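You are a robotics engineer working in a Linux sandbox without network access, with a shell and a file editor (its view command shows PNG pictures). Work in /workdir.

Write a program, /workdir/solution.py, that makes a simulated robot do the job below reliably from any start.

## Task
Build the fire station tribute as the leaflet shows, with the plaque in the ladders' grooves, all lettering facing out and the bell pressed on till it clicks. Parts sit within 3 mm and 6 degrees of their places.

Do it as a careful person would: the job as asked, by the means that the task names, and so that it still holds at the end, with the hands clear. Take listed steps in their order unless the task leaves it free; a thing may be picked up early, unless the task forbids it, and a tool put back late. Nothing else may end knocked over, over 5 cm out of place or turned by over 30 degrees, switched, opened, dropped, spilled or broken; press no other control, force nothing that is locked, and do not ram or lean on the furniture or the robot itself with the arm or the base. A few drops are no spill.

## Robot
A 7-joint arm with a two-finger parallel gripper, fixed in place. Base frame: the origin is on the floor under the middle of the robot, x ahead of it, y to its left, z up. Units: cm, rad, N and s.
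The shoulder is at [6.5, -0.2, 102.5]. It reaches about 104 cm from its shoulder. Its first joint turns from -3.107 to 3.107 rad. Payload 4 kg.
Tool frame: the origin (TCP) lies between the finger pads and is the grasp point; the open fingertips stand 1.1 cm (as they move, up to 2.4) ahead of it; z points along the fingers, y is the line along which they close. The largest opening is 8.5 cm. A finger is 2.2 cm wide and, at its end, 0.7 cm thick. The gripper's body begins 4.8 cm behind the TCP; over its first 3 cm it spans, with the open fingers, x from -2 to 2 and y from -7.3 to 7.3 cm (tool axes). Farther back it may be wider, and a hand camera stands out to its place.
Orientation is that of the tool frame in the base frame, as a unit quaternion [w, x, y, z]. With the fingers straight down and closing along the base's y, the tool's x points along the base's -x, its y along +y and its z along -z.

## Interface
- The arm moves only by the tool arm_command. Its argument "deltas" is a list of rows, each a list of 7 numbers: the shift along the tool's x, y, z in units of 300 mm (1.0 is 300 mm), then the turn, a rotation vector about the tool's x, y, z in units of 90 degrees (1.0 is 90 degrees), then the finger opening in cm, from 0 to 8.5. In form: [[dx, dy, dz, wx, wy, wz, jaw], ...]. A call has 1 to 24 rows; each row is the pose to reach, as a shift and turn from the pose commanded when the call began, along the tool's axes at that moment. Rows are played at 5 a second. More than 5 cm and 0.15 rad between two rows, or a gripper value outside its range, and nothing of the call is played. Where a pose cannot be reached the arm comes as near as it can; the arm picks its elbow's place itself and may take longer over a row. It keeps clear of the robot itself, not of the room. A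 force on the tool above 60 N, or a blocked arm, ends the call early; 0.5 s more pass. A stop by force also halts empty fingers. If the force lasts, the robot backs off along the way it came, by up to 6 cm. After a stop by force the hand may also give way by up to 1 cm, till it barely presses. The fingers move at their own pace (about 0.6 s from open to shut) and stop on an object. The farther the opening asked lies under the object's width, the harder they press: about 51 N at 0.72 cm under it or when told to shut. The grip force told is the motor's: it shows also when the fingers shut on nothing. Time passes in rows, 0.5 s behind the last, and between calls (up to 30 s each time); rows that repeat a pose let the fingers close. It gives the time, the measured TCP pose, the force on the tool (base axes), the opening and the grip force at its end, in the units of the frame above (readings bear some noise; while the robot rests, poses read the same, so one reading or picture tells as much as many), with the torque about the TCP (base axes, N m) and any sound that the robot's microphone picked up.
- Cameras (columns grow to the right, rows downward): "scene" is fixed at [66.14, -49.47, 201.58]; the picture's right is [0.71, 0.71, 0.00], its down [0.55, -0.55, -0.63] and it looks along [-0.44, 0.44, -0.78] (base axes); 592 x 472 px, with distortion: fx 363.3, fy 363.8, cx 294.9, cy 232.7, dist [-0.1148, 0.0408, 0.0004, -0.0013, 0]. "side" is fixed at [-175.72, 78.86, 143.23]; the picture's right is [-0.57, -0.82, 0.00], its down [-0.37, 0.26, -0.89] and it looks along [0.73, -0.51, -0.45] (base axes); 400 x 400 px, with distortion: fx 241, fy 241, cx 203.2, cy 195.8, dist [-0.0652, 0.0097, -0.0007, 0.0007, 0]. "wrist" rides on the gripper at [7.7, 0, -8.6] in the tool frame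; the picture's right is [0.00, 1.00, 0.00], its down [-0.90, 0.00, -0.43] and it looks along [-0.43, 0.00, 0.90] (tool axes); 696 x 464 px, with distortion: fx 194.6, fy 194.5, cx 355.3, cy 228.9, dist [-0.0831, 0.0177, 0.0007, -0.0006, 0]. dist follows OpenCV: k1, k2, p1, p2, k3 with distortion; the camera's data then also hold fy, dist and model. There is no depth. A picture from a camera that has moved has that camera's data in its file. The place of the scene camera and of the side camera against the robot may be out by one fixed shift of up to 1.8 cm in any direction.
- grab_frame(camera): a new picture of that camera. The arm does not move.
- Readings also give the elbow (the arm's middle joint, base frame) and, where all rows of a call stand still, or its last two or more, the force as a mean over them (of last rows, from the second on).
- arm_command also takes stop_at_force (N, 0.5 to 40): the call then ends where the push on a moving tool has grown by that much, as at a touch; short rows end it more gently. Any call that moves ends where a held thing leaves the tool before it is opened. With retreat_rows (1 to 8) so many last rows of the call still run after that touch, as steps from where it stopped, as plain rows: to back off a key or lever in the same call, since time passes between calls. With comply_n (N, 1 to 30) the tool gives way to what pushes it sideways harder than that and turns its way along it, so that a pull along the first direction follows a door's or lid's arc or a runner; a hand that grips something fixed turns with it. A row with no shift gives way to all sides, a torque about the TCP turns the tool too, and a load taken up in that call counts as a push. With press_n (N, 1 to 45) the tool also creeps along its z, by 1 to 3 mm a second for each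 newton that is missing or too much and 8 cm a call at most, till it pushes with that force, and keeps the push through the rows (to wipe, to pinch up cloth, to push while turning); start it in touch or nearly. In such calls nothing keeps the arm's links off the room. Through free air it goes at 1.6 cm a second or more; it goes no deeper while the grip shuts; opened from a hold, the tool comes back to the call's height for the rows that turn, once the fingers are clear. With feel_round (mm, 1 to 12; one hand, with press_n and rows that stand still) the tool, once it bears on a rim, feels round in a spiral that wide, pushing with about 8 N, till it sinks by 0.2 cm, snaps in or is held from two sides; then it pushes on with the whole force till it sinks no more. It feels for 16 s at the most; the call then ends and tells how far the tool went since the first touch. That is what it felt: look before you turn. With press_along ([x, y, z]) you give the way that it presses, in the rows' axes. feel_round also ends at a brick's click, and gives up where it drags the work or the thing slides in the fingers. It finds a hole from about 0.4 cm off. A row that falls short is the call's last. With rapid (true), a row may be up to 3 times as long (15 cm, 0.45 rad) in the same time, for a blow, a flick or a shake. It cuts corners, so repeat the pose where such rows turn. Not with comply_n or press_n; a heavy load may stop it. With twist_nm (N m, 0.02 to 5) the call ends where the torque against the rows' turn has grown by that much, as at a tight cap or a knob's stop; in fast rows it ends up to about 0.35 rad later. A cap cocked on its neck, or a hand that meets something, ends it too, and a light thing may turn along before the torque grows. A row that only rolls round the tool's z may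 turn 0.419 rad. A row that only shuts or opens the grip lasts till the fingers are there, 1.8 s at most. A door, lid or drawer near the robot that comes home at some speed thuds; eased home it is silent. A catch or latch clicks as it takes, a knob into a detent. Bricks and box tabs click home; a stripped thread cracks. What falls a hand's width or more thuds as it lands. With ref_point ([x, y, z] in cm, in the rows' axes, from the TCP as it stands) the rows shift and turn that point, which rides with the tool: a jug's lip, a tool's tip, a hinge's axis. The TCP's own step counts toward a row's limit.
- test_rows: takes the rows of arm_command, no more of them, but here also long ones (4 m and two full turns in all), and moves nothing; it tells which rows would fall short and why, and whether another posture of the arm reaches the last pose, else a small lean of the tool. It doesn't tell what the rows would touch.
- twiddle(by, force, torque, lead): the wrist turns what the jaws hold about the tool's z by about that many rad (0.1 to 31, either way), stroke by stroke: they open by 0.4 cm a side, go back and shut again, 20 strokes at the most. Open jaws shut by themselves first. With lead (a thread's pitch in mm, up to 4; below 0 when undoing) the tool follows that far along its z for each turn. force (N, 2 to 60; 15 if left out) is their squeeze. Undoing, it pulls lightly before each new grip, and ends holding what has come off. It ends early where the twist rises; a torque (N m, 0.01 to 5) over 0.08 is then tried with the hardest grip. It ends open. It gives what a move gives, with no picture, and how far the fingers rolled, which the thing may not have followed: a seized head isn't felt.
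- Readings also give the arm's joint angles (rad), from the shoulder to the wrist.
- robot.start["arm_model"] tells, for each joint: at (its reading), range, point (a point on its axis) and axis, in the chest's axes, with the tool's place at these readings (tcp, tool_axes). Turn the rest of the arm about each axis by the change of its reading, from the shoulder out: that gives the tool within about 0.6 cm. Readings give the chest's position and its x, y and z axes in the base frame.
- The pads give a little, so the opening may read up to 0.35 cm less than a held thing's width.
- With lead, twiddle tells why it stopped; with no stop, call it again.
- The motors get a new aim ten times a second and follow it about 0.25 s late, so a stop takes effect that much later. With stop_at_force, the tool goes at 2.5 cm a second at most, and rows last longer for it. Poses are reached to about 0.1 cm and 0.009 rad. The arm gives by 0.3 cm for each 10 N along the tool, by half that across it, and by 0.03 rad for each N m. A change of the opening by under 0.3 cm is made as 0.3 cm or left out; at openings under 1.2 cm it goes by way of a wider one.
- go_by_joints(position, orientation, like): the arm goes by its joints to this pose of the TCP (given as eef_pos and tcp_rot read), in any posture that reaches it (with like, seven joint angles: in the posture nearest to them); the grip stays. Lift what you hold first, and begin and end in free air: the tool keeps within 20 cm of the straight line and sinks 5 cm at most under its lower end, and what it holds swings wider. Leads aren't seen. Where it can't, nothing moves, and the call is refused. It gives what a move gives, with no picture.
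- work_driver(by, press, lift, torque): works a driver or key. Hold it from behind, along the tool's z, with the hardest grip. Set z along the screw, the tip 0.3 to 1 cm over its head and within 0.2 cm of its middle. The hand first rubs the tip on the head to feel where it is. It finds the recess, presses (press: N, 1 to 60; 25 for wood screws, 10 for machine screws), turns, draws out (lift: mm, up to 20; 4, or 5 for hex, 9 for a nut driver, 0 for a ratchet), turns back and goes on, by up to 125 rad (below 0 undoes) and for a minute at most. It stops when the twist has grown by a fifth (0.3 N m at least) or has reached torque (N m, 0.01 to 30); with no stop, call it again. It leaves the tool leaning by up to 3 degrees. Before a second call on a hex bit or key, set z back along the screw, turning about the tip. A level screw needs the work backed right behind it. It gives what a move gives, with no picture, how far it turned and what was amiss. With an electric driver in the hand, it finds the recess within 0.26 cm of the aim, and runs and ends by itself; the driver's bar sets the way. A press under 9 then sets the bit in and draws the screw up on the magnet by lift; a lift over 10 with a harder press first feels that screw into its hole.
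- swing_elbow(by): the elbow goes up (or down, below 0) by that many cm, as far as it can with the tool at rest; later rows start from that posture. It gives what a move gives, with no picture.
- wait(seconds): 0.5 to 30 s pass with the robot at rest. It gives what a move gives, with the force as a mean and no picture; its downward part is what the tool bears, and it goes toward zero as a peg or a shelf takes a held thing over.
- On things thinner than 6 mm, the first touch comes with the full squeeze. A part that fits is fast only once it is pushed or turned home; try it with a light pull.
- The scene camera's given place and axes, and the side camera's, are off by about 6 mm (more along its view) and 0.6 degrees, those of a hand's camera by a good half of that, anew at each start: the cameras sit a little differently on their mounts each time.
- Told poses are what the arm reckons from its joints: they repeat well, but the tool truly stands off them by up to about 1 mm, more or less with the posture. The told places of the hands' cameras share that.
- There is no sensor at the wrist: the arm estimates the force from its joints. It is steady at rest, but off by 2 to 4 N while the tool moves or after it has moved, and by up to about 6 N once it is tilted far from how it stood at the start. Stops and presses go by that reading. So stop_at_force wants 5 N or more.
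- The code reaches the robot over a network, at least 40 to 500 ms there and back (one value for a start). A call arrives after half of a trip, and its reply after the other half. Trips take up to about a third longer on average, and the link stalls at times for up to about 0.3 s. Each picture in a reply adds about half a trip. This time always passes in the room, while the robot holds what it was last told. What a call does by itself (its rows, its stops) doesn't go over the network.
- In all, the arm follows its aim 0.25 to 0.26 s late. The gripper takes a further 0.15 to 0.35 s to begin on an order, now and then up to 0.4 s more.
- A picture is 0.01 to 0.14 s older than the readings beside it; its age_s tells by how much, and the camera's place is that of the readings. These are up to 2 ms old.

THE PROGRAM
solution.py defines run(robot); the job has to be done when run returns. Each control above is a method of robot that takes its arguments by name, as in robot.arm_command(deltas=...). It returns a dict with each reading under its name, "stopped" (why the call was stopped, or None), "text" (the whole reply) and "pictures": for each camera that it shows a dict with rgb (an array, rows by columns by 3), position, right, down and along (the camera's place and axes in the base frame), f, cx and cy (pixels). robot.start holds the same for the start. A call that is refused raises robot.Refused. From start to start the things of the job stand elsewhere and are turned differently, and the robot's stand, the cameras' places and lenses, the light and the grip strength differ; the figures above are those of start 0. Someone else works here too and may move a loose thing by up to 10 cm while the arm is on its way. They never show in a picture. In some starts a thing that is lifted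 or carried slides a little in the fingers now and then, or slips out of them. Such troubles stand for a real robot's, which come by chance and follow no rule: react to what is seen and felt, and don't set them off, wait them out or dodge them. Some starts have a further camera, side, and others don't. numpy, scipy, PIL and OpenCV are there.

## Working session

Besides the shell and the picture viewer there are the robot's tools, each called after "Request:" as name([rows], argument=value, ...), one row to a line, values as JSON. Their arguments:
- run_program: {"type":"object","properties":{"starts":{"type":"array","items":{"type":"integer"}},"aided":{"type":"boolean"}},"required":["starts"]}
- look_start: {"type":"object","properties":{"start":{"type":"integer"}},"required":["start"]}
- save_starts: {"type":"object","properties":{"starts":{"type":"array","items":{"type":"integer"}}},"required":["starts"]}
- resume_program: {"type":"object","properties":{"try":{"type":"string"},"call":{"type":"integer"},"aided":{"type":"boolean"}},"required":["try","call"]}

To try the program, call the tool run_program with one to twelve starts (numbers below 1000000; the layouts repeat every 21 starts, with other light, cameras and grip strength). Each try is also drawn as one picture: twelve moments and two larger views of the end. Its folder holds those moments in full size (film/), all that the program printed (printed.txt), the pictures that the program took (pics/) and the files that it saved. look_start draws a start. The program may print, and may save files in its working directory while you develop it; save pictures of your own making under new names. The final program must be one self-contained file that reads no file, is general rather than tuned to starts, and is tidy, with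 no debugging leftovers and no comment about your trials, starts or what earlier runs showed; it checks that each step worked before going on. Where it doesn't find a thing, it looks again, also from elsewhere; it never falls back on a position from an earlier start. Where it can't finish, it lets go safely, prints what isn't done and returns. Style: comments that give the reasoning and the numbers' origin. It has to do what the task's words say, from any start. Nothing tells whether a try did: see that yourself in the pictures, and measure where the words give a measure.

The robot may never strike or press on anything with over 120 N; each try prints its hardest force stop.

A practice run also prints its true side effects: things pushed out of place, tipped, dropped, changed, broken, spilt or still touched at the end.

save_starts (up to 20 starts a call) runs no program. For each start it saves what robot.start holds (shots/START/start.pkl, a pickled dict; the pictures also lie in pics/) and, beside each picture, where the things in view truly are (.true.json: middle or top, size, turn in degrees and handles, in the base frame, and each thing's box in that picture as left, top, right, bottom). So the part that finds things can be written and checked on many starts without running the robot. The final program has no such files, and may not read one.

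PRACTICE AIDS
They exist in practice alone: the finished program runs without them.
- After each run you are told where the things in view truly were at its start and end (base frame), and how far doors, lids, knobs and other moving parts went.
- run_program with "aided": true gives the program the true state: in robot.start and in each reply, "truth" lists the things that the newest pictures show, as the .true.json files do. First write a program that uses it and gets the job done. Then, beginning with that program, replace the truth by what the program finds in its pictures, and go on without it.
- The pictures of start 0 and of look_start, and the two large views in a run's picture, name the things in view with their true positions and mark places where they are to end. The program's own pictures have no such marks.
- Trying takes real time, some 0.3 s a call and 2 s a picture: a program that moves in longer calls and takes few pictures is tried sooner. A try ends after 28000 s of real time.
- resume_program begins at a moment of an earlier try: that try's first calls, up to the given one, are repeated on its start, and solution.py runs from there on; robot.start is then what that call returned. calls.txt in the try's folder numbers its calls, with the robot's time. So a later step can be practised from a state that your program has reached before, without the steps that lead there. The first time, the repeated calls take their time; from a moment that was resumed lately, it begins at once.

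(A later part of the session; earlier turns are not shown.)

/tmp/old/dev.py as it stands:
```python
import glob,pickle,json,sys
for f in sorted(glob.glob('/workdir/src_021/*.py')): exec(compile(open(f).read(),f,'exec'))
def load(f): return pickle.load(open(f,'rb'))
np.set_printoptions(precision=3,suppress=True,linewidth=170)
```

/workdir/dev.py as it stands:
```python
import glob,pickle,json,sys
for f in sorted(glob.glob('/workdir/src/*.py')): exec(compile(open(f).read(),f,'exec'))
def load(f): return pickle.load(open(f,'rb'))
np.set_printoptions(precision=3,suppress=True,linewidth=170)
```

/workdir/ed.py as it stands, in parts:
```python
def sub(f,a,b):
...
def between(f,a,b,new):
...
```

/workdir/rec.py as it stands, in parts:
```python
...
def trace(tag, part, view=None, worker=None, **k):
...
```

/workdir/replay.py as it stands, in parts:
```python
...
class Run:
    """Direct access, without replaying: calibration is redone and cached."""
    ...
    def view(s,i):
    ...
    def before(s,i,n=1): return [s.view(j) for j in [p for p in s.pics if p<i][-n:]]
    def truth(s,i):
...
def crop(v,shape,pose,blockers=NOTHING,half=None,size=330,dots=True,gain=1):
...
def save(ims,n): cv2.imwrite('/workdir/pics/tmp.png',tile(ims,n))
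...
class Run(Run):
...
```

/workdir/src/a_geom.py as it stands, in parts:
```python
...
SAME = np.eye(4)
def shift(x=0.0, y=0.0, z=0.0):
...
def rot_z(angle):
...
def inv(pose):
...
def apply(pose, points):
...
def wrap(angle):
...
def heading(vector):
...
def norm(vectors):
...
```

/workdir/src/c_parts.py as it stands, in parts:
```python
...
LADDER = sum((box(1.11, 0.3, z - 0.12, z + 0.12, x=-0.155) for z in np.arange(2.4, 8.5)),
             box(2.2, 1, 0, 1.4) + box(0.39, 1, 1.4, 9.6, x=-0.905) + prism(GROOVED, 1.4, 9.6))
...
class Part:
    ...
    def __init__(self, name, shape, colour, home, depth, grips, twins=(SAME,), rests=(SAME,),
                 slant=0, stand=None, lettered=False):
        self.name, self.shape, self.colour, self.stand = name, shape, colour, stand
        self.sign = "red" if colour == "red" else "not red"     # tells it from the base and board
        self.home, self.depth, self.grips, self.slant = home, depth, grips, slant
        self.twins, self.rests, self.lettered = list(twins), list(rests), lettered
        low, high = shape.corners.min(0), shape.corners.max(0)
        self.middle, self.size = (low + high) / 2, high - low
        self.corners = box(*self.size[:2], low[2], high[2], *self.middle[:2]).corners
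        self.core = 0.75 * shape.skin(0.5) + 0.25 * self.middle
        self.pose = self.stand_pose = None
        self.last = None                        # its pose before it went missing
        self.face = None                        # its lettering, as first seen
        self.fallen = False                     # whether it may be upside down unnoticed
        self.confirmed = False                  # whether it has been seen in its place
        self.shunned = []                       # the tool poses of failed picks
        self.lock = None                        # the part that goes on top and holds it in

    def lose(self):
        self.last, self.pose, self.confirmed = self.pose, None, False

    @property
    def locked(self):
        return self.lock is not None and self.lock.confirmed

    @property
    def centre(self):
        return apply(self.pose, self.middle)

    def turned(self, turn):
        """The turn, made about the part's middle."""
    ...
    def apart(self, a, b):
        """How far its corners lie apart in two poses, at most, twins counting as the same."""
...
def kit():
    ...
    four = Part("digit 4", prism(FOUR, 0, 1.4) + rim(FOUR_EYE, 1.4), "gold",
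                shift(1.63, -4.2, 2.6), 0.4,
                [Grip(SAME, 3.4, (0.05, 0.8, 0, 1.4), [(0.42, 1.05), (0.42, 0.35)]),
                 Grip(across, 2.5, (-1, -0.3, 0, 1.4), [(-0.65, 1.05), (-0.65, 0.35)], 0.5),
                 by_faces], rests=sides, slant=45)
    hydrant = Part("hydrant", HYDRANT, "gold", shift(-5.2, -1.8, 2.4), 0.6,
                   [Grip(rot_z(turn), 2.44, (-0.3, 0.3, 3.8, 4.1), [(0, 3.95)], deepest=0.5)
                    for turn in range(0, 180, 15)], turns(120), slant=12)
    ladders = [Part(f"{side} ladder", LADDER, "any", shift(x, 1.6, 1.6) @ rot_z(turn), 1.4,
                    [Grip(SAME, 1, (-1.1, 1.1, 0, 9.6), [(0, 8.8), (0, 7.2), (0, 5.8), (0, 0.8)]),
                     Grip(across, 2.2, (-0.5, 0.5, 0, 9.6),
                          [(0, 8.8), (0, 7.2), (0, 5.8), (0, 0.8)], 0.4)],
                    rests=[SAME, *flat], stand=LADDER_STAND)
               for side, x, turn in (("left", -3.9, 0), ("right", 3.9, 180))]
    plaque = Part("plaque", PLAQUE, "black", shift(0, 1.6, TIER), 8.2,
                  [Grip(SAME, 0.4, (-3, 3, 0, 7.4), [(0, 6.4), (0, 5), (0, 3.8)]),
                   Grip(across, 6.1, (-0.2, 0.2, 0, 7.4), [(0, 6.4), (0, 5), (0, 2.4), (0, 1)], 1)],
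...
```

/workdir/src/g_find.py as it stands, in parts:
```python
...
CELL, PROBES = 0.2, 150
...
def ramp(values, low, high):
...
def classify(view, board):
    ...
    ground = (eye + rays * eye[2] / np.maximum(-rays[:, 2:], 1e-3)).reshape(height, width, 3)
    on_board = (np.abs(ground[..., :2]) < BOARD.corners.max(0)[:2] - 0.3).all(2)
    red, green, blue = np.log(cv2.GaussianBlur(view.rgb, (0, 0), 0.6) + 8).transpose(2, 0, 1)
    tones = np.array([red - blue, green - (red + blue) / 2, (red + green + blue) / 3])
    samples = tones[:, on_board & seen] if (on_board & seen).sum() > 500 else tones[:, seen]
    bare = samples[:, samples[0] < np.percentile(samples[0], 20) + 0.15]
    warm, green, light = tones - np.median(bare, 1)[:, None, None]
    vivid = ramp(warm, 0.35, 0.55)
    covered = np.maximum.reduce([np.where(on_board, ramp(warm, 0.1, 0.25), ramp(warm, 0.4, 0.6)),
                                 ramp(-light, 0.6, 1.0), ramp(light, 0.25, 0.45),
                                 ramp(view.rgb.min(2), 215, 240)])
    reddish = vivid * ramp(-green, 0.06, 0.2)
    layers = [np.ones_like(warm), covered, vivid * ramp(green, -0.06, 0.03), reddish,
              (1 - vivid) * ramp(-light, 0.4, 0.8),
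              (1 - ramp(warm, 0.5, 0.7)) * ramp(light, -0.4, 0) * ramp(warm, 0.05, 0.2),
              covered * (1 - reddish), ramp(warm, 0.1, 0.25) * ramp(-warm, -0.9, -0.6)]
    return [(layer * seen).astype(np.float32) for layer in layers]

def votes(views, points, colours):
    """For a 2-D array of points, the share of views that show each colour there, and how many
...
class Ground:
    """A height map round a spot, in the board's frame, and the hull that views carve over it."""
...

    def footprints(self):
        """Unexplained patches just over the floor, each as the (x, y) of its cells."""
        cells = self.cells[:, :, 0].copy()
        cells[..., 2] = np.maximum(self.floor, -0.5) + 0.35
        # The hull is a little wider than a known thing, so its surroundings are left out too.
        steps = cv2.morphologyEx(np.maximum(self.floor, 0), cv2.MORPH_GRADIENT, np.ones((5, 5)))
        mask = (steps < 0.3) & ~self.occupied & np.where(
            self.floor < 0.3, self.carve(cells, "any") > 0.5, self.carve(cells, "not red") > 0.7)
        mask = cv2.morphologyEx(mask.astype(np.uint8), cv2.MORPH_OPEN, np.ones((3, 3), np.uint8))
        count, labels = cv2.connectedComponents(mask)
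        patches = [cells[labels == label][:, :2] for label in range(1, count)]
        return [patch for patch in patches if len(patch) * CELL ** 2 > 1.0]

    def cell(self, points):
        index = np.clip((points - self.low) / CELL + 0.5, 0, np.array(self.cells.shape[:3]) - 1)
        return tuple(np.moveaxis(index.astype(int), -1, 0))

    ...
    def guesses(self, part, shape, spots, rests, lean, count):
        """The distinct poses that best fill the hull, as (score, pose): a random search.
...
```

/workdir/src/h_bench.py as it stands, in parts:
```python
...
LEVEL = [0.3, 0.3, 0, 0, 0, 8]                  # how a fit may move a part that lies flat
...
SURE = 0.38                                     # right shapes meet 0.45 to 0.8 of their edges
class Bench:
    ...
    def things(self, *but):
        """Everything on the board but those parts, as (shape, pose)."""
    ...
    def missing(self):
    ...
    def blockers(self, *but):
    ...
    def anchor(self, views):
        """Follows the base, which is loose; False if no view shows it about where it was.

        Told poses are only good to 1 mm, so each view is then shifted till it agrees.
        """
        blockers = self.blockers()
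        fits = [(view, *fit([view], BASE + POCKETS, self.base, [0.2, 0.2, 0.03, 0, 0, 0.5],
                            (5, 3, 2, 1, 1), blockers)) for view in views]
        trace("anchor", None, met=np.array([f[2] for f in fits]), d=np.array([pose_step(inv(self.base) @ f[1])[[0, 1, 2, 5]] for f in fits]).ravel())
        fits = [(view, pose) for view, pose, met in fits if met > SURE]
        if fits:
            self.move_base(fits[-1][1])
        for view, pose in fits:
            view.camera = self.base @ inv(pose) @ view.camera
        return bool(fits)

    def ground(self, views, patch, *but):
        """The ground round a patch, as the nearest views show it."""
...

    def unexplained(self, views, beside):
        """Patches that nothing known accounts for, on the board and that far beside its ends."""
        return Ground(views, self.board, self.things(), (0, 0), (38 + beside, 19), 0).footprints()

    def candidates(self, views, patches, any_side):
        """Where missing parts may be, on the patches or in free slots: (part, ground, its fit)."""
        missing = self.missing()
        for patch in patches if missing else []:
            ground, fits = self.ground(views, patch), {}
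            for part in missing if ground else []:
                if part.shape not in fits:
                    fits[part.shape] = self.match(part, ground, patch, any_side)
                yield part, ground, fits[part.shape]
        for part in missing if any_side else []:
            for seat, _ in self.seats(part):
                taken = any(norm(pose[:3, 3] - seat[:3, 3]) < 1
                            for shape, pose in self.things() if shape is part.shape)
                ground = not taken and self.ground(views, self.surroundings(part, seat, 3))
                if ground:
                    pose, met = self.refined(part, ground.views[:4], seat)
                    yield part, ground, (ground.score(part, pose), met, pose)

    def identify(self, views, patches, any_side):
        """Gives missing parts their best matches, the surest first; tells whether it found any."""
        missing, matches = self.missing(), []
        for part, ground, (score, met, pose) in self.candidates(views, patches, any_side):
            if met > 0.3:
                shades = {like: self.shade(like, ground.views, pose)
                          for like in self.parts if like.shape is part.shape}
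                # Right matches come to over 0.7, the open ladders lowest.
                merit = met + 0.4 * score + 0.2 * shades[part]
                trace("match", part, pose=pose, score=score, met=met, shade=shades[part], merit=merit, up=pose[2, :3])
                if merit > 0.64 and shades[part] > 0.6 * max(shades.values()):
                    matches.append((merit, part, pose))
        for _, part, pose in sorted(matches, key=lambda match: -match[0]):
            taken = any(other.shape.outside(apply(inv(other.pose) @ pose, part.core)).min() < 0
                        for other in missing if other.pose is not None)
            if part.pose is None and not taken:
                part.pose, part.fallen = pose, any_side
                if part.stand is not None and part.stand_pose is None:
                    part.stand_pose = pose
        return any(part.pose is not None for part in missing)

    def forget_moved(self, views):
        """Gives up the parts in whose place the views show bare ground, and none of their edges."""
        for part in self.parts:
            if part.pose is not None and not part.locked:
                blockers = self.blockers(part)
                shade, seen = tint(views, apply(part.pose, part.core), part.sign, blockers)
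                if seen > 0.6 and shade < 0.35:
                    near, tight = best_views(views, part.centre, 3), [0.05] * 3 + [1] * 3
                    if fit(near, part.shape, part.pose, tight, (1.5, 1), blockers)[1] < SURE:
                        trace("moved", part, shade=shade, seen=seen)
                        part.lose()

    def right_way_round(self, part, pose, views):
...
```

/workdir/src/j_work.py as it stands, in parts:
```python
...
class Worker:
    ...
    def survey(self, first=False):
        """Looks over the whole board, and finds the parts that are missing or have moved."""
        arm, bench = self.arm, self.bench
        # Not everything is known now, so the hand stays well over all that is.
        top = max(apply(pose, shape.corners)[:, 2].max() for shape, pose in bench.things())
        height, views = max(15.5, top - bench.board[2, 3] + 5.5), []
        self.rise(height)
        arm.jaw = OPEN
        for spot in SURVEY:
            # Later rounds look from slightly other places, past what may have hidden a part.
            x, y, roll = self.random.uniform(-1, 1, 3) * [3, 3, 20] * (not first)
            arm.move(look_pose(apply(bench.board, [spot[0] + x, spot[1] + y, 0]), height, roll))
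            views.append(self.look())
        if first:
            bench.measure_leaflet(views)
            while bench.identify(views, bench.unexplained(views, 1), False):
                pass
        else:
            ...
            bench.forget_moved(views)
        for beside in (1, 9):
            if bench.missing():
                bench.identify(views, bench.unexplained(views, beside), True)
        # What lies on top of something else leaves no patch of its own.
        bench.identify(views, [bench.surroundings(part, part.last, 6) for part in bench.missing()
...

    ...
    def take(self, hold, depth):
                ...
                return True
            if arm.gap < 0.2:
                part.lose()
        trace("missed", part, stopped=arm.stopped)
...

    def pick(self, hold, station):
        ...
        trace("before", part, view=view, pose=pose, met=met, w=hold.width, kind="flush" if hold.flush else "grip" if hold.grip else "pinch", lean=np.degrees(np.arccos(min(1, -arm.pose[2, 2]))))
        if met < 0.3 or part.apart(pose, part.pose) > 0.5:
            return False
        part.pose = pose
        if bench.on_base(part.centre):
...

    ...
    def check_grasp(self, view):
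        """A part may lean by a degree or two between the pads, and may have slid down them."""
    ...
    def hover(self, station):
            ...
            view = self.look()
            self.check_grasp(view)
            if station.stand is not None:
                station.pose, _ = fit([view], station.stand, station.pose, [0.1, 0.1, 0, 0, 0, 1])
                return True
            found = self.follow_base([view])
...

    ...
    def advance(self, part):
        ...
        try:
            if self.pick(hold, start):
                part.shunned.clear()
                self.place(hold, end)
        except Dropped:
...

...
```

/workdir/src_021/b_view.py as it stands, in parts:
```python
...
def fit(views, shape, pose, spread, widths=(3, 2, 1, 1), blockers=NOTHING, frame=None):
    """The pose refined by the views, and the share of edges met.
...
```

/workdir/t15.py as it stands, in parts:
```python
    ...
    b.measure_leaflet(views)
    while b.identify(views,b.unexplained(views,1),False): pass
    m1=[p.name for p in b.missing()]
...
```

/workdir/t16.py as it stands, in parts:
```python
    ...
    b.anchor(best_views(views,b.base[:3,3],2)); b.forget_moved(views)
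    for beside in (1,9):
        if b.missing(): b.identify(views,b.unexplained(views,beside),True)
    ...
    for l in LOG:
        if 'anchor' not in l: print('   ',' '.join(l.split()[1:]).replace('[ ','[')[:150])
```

View /workdir/pics/tmp.png

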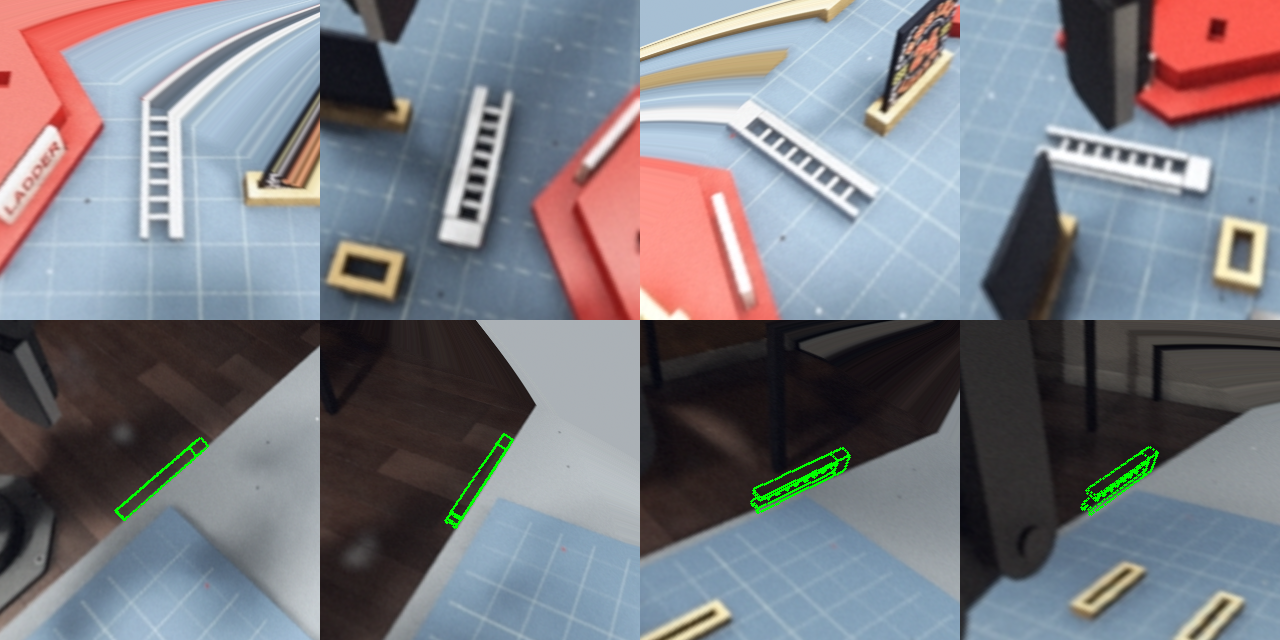

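```bash
cd /workdir; cat > q.py <<'EOF'
from replay import *
ims=[]
for run,n,k in (('023_start24',265,6),('023_start27',146,0),('021_start22',879,7),('021_start22',934,8)):
    r=Run(run,n); b=r.bench; b.parts[k].pose=None
    views=r.before(n,9)
    g=Ground(views,b.board,b.things(),(0,0),(47,19),0)
    cells=g.cells[:,:,0].copy(); cells[...,2]=np.maximum(g.floor,-.5)+.35
    (c,),count=votes(views,apply(b.board,cells),['any'])
    im=np.dstack([c,c,c]); im[g.occupied]=[0,.4,0]
    ims.append(cv2.resize((im.transpose(1,0,2)[::-1]*255).clip(0,255).astype(np.uint8),None,fx=1.6,fy=1.6))
save(ims,2)
EOF
python q.py
```

```text
(no output)
```

View /workdir/pics/tmp.png

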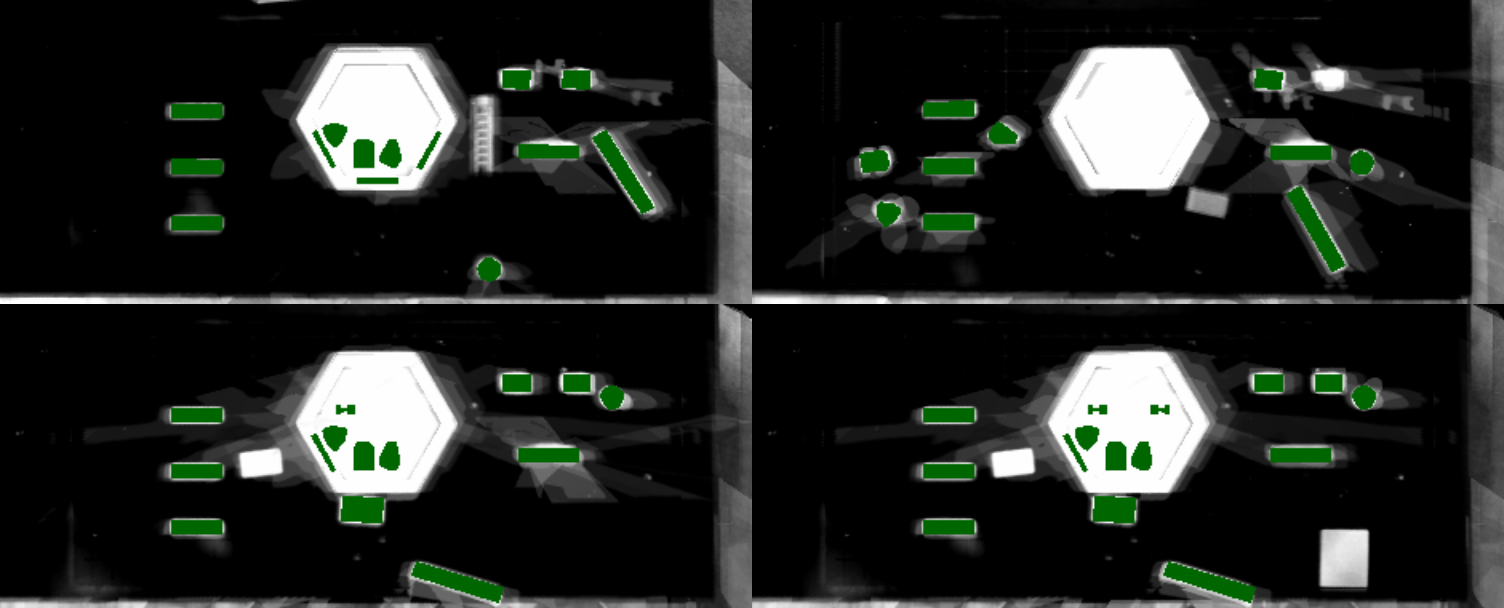

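```bash
cd /workdir; cat > q.py <<'EOF'
from ed import *
sub('g_find.py','''    covered = np.maximum.reduce([np.where(on_board, ramp(warm, 0.1, 0.25), ramp(warm, 0.4, 0.6)),
''','''    # Shade makes the board bluer, while a black part with a sheen is as dark but not so.
    off_blue = ramp(warm + 0.2 * np.maximum(-light, 0), 0.11, 0.24)
    covered = np.maximum.reduce([np.where(on_board, off_blue, ramp(warm, 0.4, 0.6)),
''')
between('g_find.py','    def footprints(self):','    def cell(','''    def footprints(self, on_board):
        """Unexplained patches on the board or else beside it, each as the (x, y) of its cells."""
        cells = self.cells[:, :, 0].copy()
        cells[..., 2] = np.maximum(self.floor, -0.5) + 0.35
        (covered, not_red), count = votes(self.views, apply(self.board, cells), ["any", "not red"])
        # The hull is a little wider than a known thing, so its surroundings are left out too.
        steps = cv2.morphologyEx(np.maximum(self.floor, 0), cv2.MORPH_GRADIENT, np.ones((5, 5)))
        mask = ((np.where(self.floor < 0.3, covered, not_red) > 0.55) & (count > 1.5)
                & ((self.floor > -0.5) == on_board) & (steps < 0.3) & ~self.occupied)
        for operation in (cv2.MORPH_CLOSE, cv2.MORPH_OPEN):
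            mask = cv2.morphologyEx(mask.astype(np.uint8), operation, np.ones((3, 3), np.uint8))
        count, labels = cv2.connectedComponents(mask)
        # What runs out of the map is the floor beyond the table, or the leaflet.
        border = np.r_[labels[0], labels[-1], labels[:, 0], labels[:, -1]]
        patches = [cells[labels == label][:, :2] for label in range(1, count) if label not in border]
        return [patch for patch in patches if len(patch) * CELL ** 2 > 1.5]

''')
between('h_bench.py','    def unexplained(','    def candidates','''    def unexplained(self, views, on_board=True):
        """Patches that nothing known accounts for, on the board or within 9 cm of its ends."""
        return Ground(views, self.board, self.things(), (0, 0), (47, 20), 0).footprints(on_board)

''')
between('h_bench.py','            if met > 0.3:\n                shades','        for _, part, pose in sorted(matches','''            if met > 0.3:
                # Right matches come to over 0.75, given a start for the ladder's open shape.
                shade = self.shade(part, ground.views, pose)
                merit = met + 0.4 * score + 0.2 * shade + 0.12 * (part.shape is LADDER)
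                merit -= 0.06 * sum(norm(apply(pose, part.middle) - old) < 3 for old in part.absent)
                trace("match", part, pose=pose, score=score, met=met, shade=shade, merit=merit, up=pose[2, :3])
                if merit > 0.66:
                    matches.append((merit, part, pose))
''')
sub('c_parts.py','''        self.lock = None  ''','''        self.absent = []                        # where it was expected, but wasn't
        self.lock = None  ''')
sub('c_parts.py','''    @property
    def locked''','''    def miss(self):
        self.absent.append(self.centre)
        self.lose()

    @property
    def locked''')
sub('c_parts.py','LADDER, "any", shift','LADDER, "white", shift')
sub('j_work.py','bench.unexplained(views, 1), False','bench.unexplained(views), False')
sub('j_work.py','''        for beside in (1, 9):
            if bench.missing():
                bench.identify(views, bench.unexplained(views, beside), True)
''','''        for on_board in (True, False):
            if bench.missing():
                bench.identify(views, bench.unexplained(views, on_board), True)
''')
sub('j_work.py','''            part.lose()
        bench.forget_moved(views)''','''            part.miss()
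        bench.forget_moved(views)''')
sub('j_work.py','''            if arm.gap < 0.2:
                part.lose()''','''            if arm.gap < 0.2:
                part.miss()''')
sub('j_work.py','''        if met < 0.3 or part.apart(pose, part.pose) > 0.5:
            return False
''','''        if met < 0.3:
            part.miss()
        if met < 0.3 or part.apart(pose, part.pose) > 0.5:
            return False
''')
sub('j_work.py','''                part.shunned.clear()
''','''                part.shunned, part.absent = [], []
''')
sub('j_work.py','''            self.check_grasp(view)
''','''            self.check_grasp(view)
            # From here on, the part counts as a piece of the hand that hides what is behind it.
            view.fingers = np.r_[view.fingers, apply(view.tool @ self.grasp, self.held.shape.triangles)]
''')
sub('h_bench.py','for view, pose, met in fits if met > SURE]','for view, pose, met in fits if met > SURE - 0.05]')
EOF
python q.py; sed -i 's/b.unexplained(views,1)/b.unexplained(views)/; s/for beside in (1,9)/for beside in (True,False)/' t15.py t16.py
sed -i "s/if 'anchor' not in l: print/if 'anchor' not in l and not any(f'merit=0.{k}' in l for k in range(6)): print/" t16.py
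export OMP_NUM_THREADS=1 OPENBLAS_NUM_THREADS=1
( (python t16.py 023_start24 244; python t16.py 023_start27 122;  python t16.py 021_start22 50 135 169 247 547 858 913 ) > /tmp/a.txt 2>&1 &);  python t15.py 023_start27 023_start24 021_start30 021_start29 021_start21 023_start36; sleep 10; cat /tmp/a.txt | cut -c1-130
```

```text
023_start27 23s [] [] 0.16 beam:.57/.62/.98 bell:.65/.41/.86 black:.57/.43/.48 digit:.63/.57/.94 digit:.61/.54/.83 gold :.6/.54/.9 hydra:.76/.55/.87 left :.44/.42/.37 plaqu:.56/.51/.72 right:.44/.42/.37 white:.59/.6/.51
023_start24 37s ['digit 4'] [] 0.29 beam:.84/.65/.92 bell:.91/.46/.9 black:.76/.54/.54 digit:.86/.67/.6 digit:.73/.51/.99 gold :.83/.74/.85 hydra:.87/.51/.81 left :.6/.41/.21 plaqu:.69/.47/.74 right:.6/.41/.21 white:.81/.66/.53
021_start30 25s [] [] 0.37 beam:.59/.72/.99 bell:.68/.44/.98 black:.56/.56/.55 digit:.62/.58/.87 digit:.65/.56/.88 gold :.6/.56/.91 hydra:.77/.5/.9 left :.49/.42/.31 plaqu:.59/.44/.62 right:.49/.42/.31 white:.6/.58/.49
021_start29 25s [] [] 0.29 beam:.6/.63/.99 bell:.64/.44/.89 black:.54/.52/.51 digit:.61/.4/.66 digit:.63/.65/.5 gold :.6/.72/.86 hydra:.71/.54/.84 left :.43/.49/.29 plaqu:.59/.49/.77 right:.43/.49/.29 white:.61/.64/.49
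021_start21 28s [] [] 0.17 beam:.53/.69/.98 bell:.68/.48/.91 black:.57/.55/.47 digit:.57/.7/.89 digit:.62/.68/.57 gold :.62/.73/.88 hydra:.76/.55/.87 left :.43/.44/.31 plaqu:.57/.48/.67 right:.43/.44/.31 white:.61/.66/.52
023_start36 36s ['right ladder'] ['right ladder'] 0.19 beam:.58/.63/.95 bell:.69/.52/.94 black:.57/.49/.45 digit:.64/.66/.7 digit:.6/.5/.97 gold :.63/.65/.9 hydra:.77/.54/.89 left :.43/.44/.37 plaqu:.59/.43/.64 right:.43/.44/.37 white:.6/.62/.54
== 244 ['left ladder'] 14s still []
    left ladder match err[0.1 0.03 -0.07] yaw0 tilt90 score=0.45 met=0.67 shade=0.72 merit=1.12 up=[0. 1. 0.]
== 122 ['black name plate', 'right ladder'] 19s still []
    black name p match err[0.02 -0.13 0.04] yaw1 tilt90 score=0.62 met=0.61 shade=0.71 merit=1.0 up=[-0. -1. -0.]
    black name p match err[18.49 2.62 2.79] yaw-139 tilt90 score=0.46 met=0.42 shade=0.15 merit=0.64 up=[1. 0. -0.]
    black name p match err[13.46 -2.72 0.85] yaw-162 tilt90 score=0.64 met=0.36 shade=0.4 merit=0.69 up=[0.16 -0.05 0.99]
    black name p match err[22.44 -0.35 2.63] yaw179 tilt90 score=0.59 met=0.38 shade=0.18 merit=0.65 up=[0.93 -0.09 0.35]
    right ladder match err[0.16 -0.16 -0. ] yaw-9 tilt0 score=0.37 met=0.39 shade=0.13 merit=0.69 up=[0. 0. 1.]
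    black name p match err[-14.24 31.09 1.12] yaw10 tilt90 score=0.51 met=0.46 shade=0.03 merit=0.67 up=[0. 0.3 0.96]
== 50 ['black name plate'] 7s still []
    black name p match err[-0.11 0.26 0.27] yaw-180 tilt6 score=0.55 met=0.52 shade=0.48 merit=0.84 up=[-0. 0.17 0.98]
== 135 ['black name plate'] 12s still []
    black name p match err[-0.09 0.09 -0.02] yaw0 tilt90 score=0.68 met=0.65 shade=0.36 merit=1.0 up=[0. -1. 0.]
== 169 ['black name plate'] 11s still []
    black name p match err[-0.07 0.09 -0.02] yaw-180 tilt90 score=0.67 met=0.71 shade=0.23 merit=1.03 up=[0. -1. -0.]
== 247 ['gold name plate'] 11s still []
    gold name pl match err[-0.05 0.16 -0.02] yaw180 tilt90 score=0.89 met=0.81 shade=0.81 merit=1.32 up=[-0. -1. 0.]
    gold name pl match err[-6.26 23.24 0.95] yaw-177 tilt90 score=0.41 met=0.38 shade=0.57 merit=0.65 up=[-0. 0.03 1. ]
    gold name pl match err[-16.34 12.92 1.12] yaw3 tilt90 score=0.4 met=0.43 shade=0.39 merit=0.67 up=[-0.06 0.26 0.96]
== 547 ['digit 4'] 13s still []
    digit 4 match err[-0.09 0.19 -0.07] yaw-0 tilt0 score=0.83 met=0.7 shade=0.92 merit=1.22 up=[-0. 0. 1.]
== 858 ['right ladder'] 20s still []
    right ladder match err[-0.11 0.15 -0.07] yaw1 tilt0 score=0.26 met=0.53 shade=0.1 merit=0.77 up=[0. 0. 1.]
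== 913 ['plaque'] 11s still []
    plaque match err[-0.05 0.19 -0.07] yaw-0 tilt90 score=0.62 met=0.69 shade=1.0 merit=1.14 up=[0. -1. -0.]
```

```bash
cd /workdir; sed -i 's/LADDER, "white", shift/LADDER, "grey", shift/' src/c_parts.py; cat > q.py <<'EOF'
from replay import *
ims=[]
for run,k,key in (('023_start36',6,'ladder'),('023_start27',6,'ladder'),('021_start29',3,'two')):
    r=Run(run,tag='start'); b=r.bench; n=r.m['n']; idx=[p for p in r.pics if p>=n][:9]
    views=[r.view(i) for i in idx]; T={tuple(t['centre']):t for i in idx for t in r.truth(i) if key in t['name']}; part=b.parts[k]
    for patch in b.unexplained(views):
        for t in T.values():
            if norm(patch-apply(inv(b.board),t['centre'])[:2]).min()>.5: continue
            g=b.ground(views,patch); shape=part.shape+part.stand if part.stand else part.shape
            true=shift(*t['centre'][:2],b.board[2,3])@rot_z(t['yaw'])
            print(run,round(len(patch)*.04),'true met',[round(fit(g.views[:4],shape,true@rot_z(a),LEVEL,(3,2,1),b.blockers())[1],2) for a in (0,180)],end=' ')
            for s,p in g.guesses(part,shape,patch,[SAME],0,6):
                f,m=fit(g.views[:4],shape,p,LEVEL,(3,2,1),b.blockers())
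                print(f'[{s:.2f} {norm((p-true)[:3,3]):.1f} {wrap(heading(p[:3,0])-t["yaw"]):.0f} {m:.2f}]'.replace('0.','.'),end='')
            print()
            if run=='023_start36': ims+=[crop(v,shape,true,size=300) for v in g.views[:4]]
save(ims,4)
EOF
python q.py
```

```text
023_start36 13 true met [np.float64(0.46), np.float64(0.41)] [.43 .4 2 .44][.38 .4 -29 .33][.37 .1 172 .41][.35 .6 -40 .20][.35 .4 30 .24]
023_start36 13 true met [np.float64(0.35), np.float64(0.3)] [.39 .4 -22 .32][.38 .3 170 .31][.33 .7 144 .21][.33 .2 30 .25][.33 .6 158 .30][.32 .8 -26 .25]
023_start27 13 true met [np.float64(0.42), np.float64(0.41)] [.44 .2 -9 .42][.44 .1 156 .36][.38 .4 -173 .25][.36 .2 21 .29][.36 .6 -46 .26]
023_start27 12 true met [np.float64(0.43), np.float64(0.35)] [.42 .0 -22 .31][.38 .2 163 .31][.36 .8 -33 .25][.35 1.0 -17 .26]
021_start29 42 true met [np.float64(0.63), np.float64(0.39)] [.61 .3 180 .40][.52 .5 160 .29][.51 2.8 174 .38][.50 .2 -160 .33][.47 1.9 -170 .30]
```

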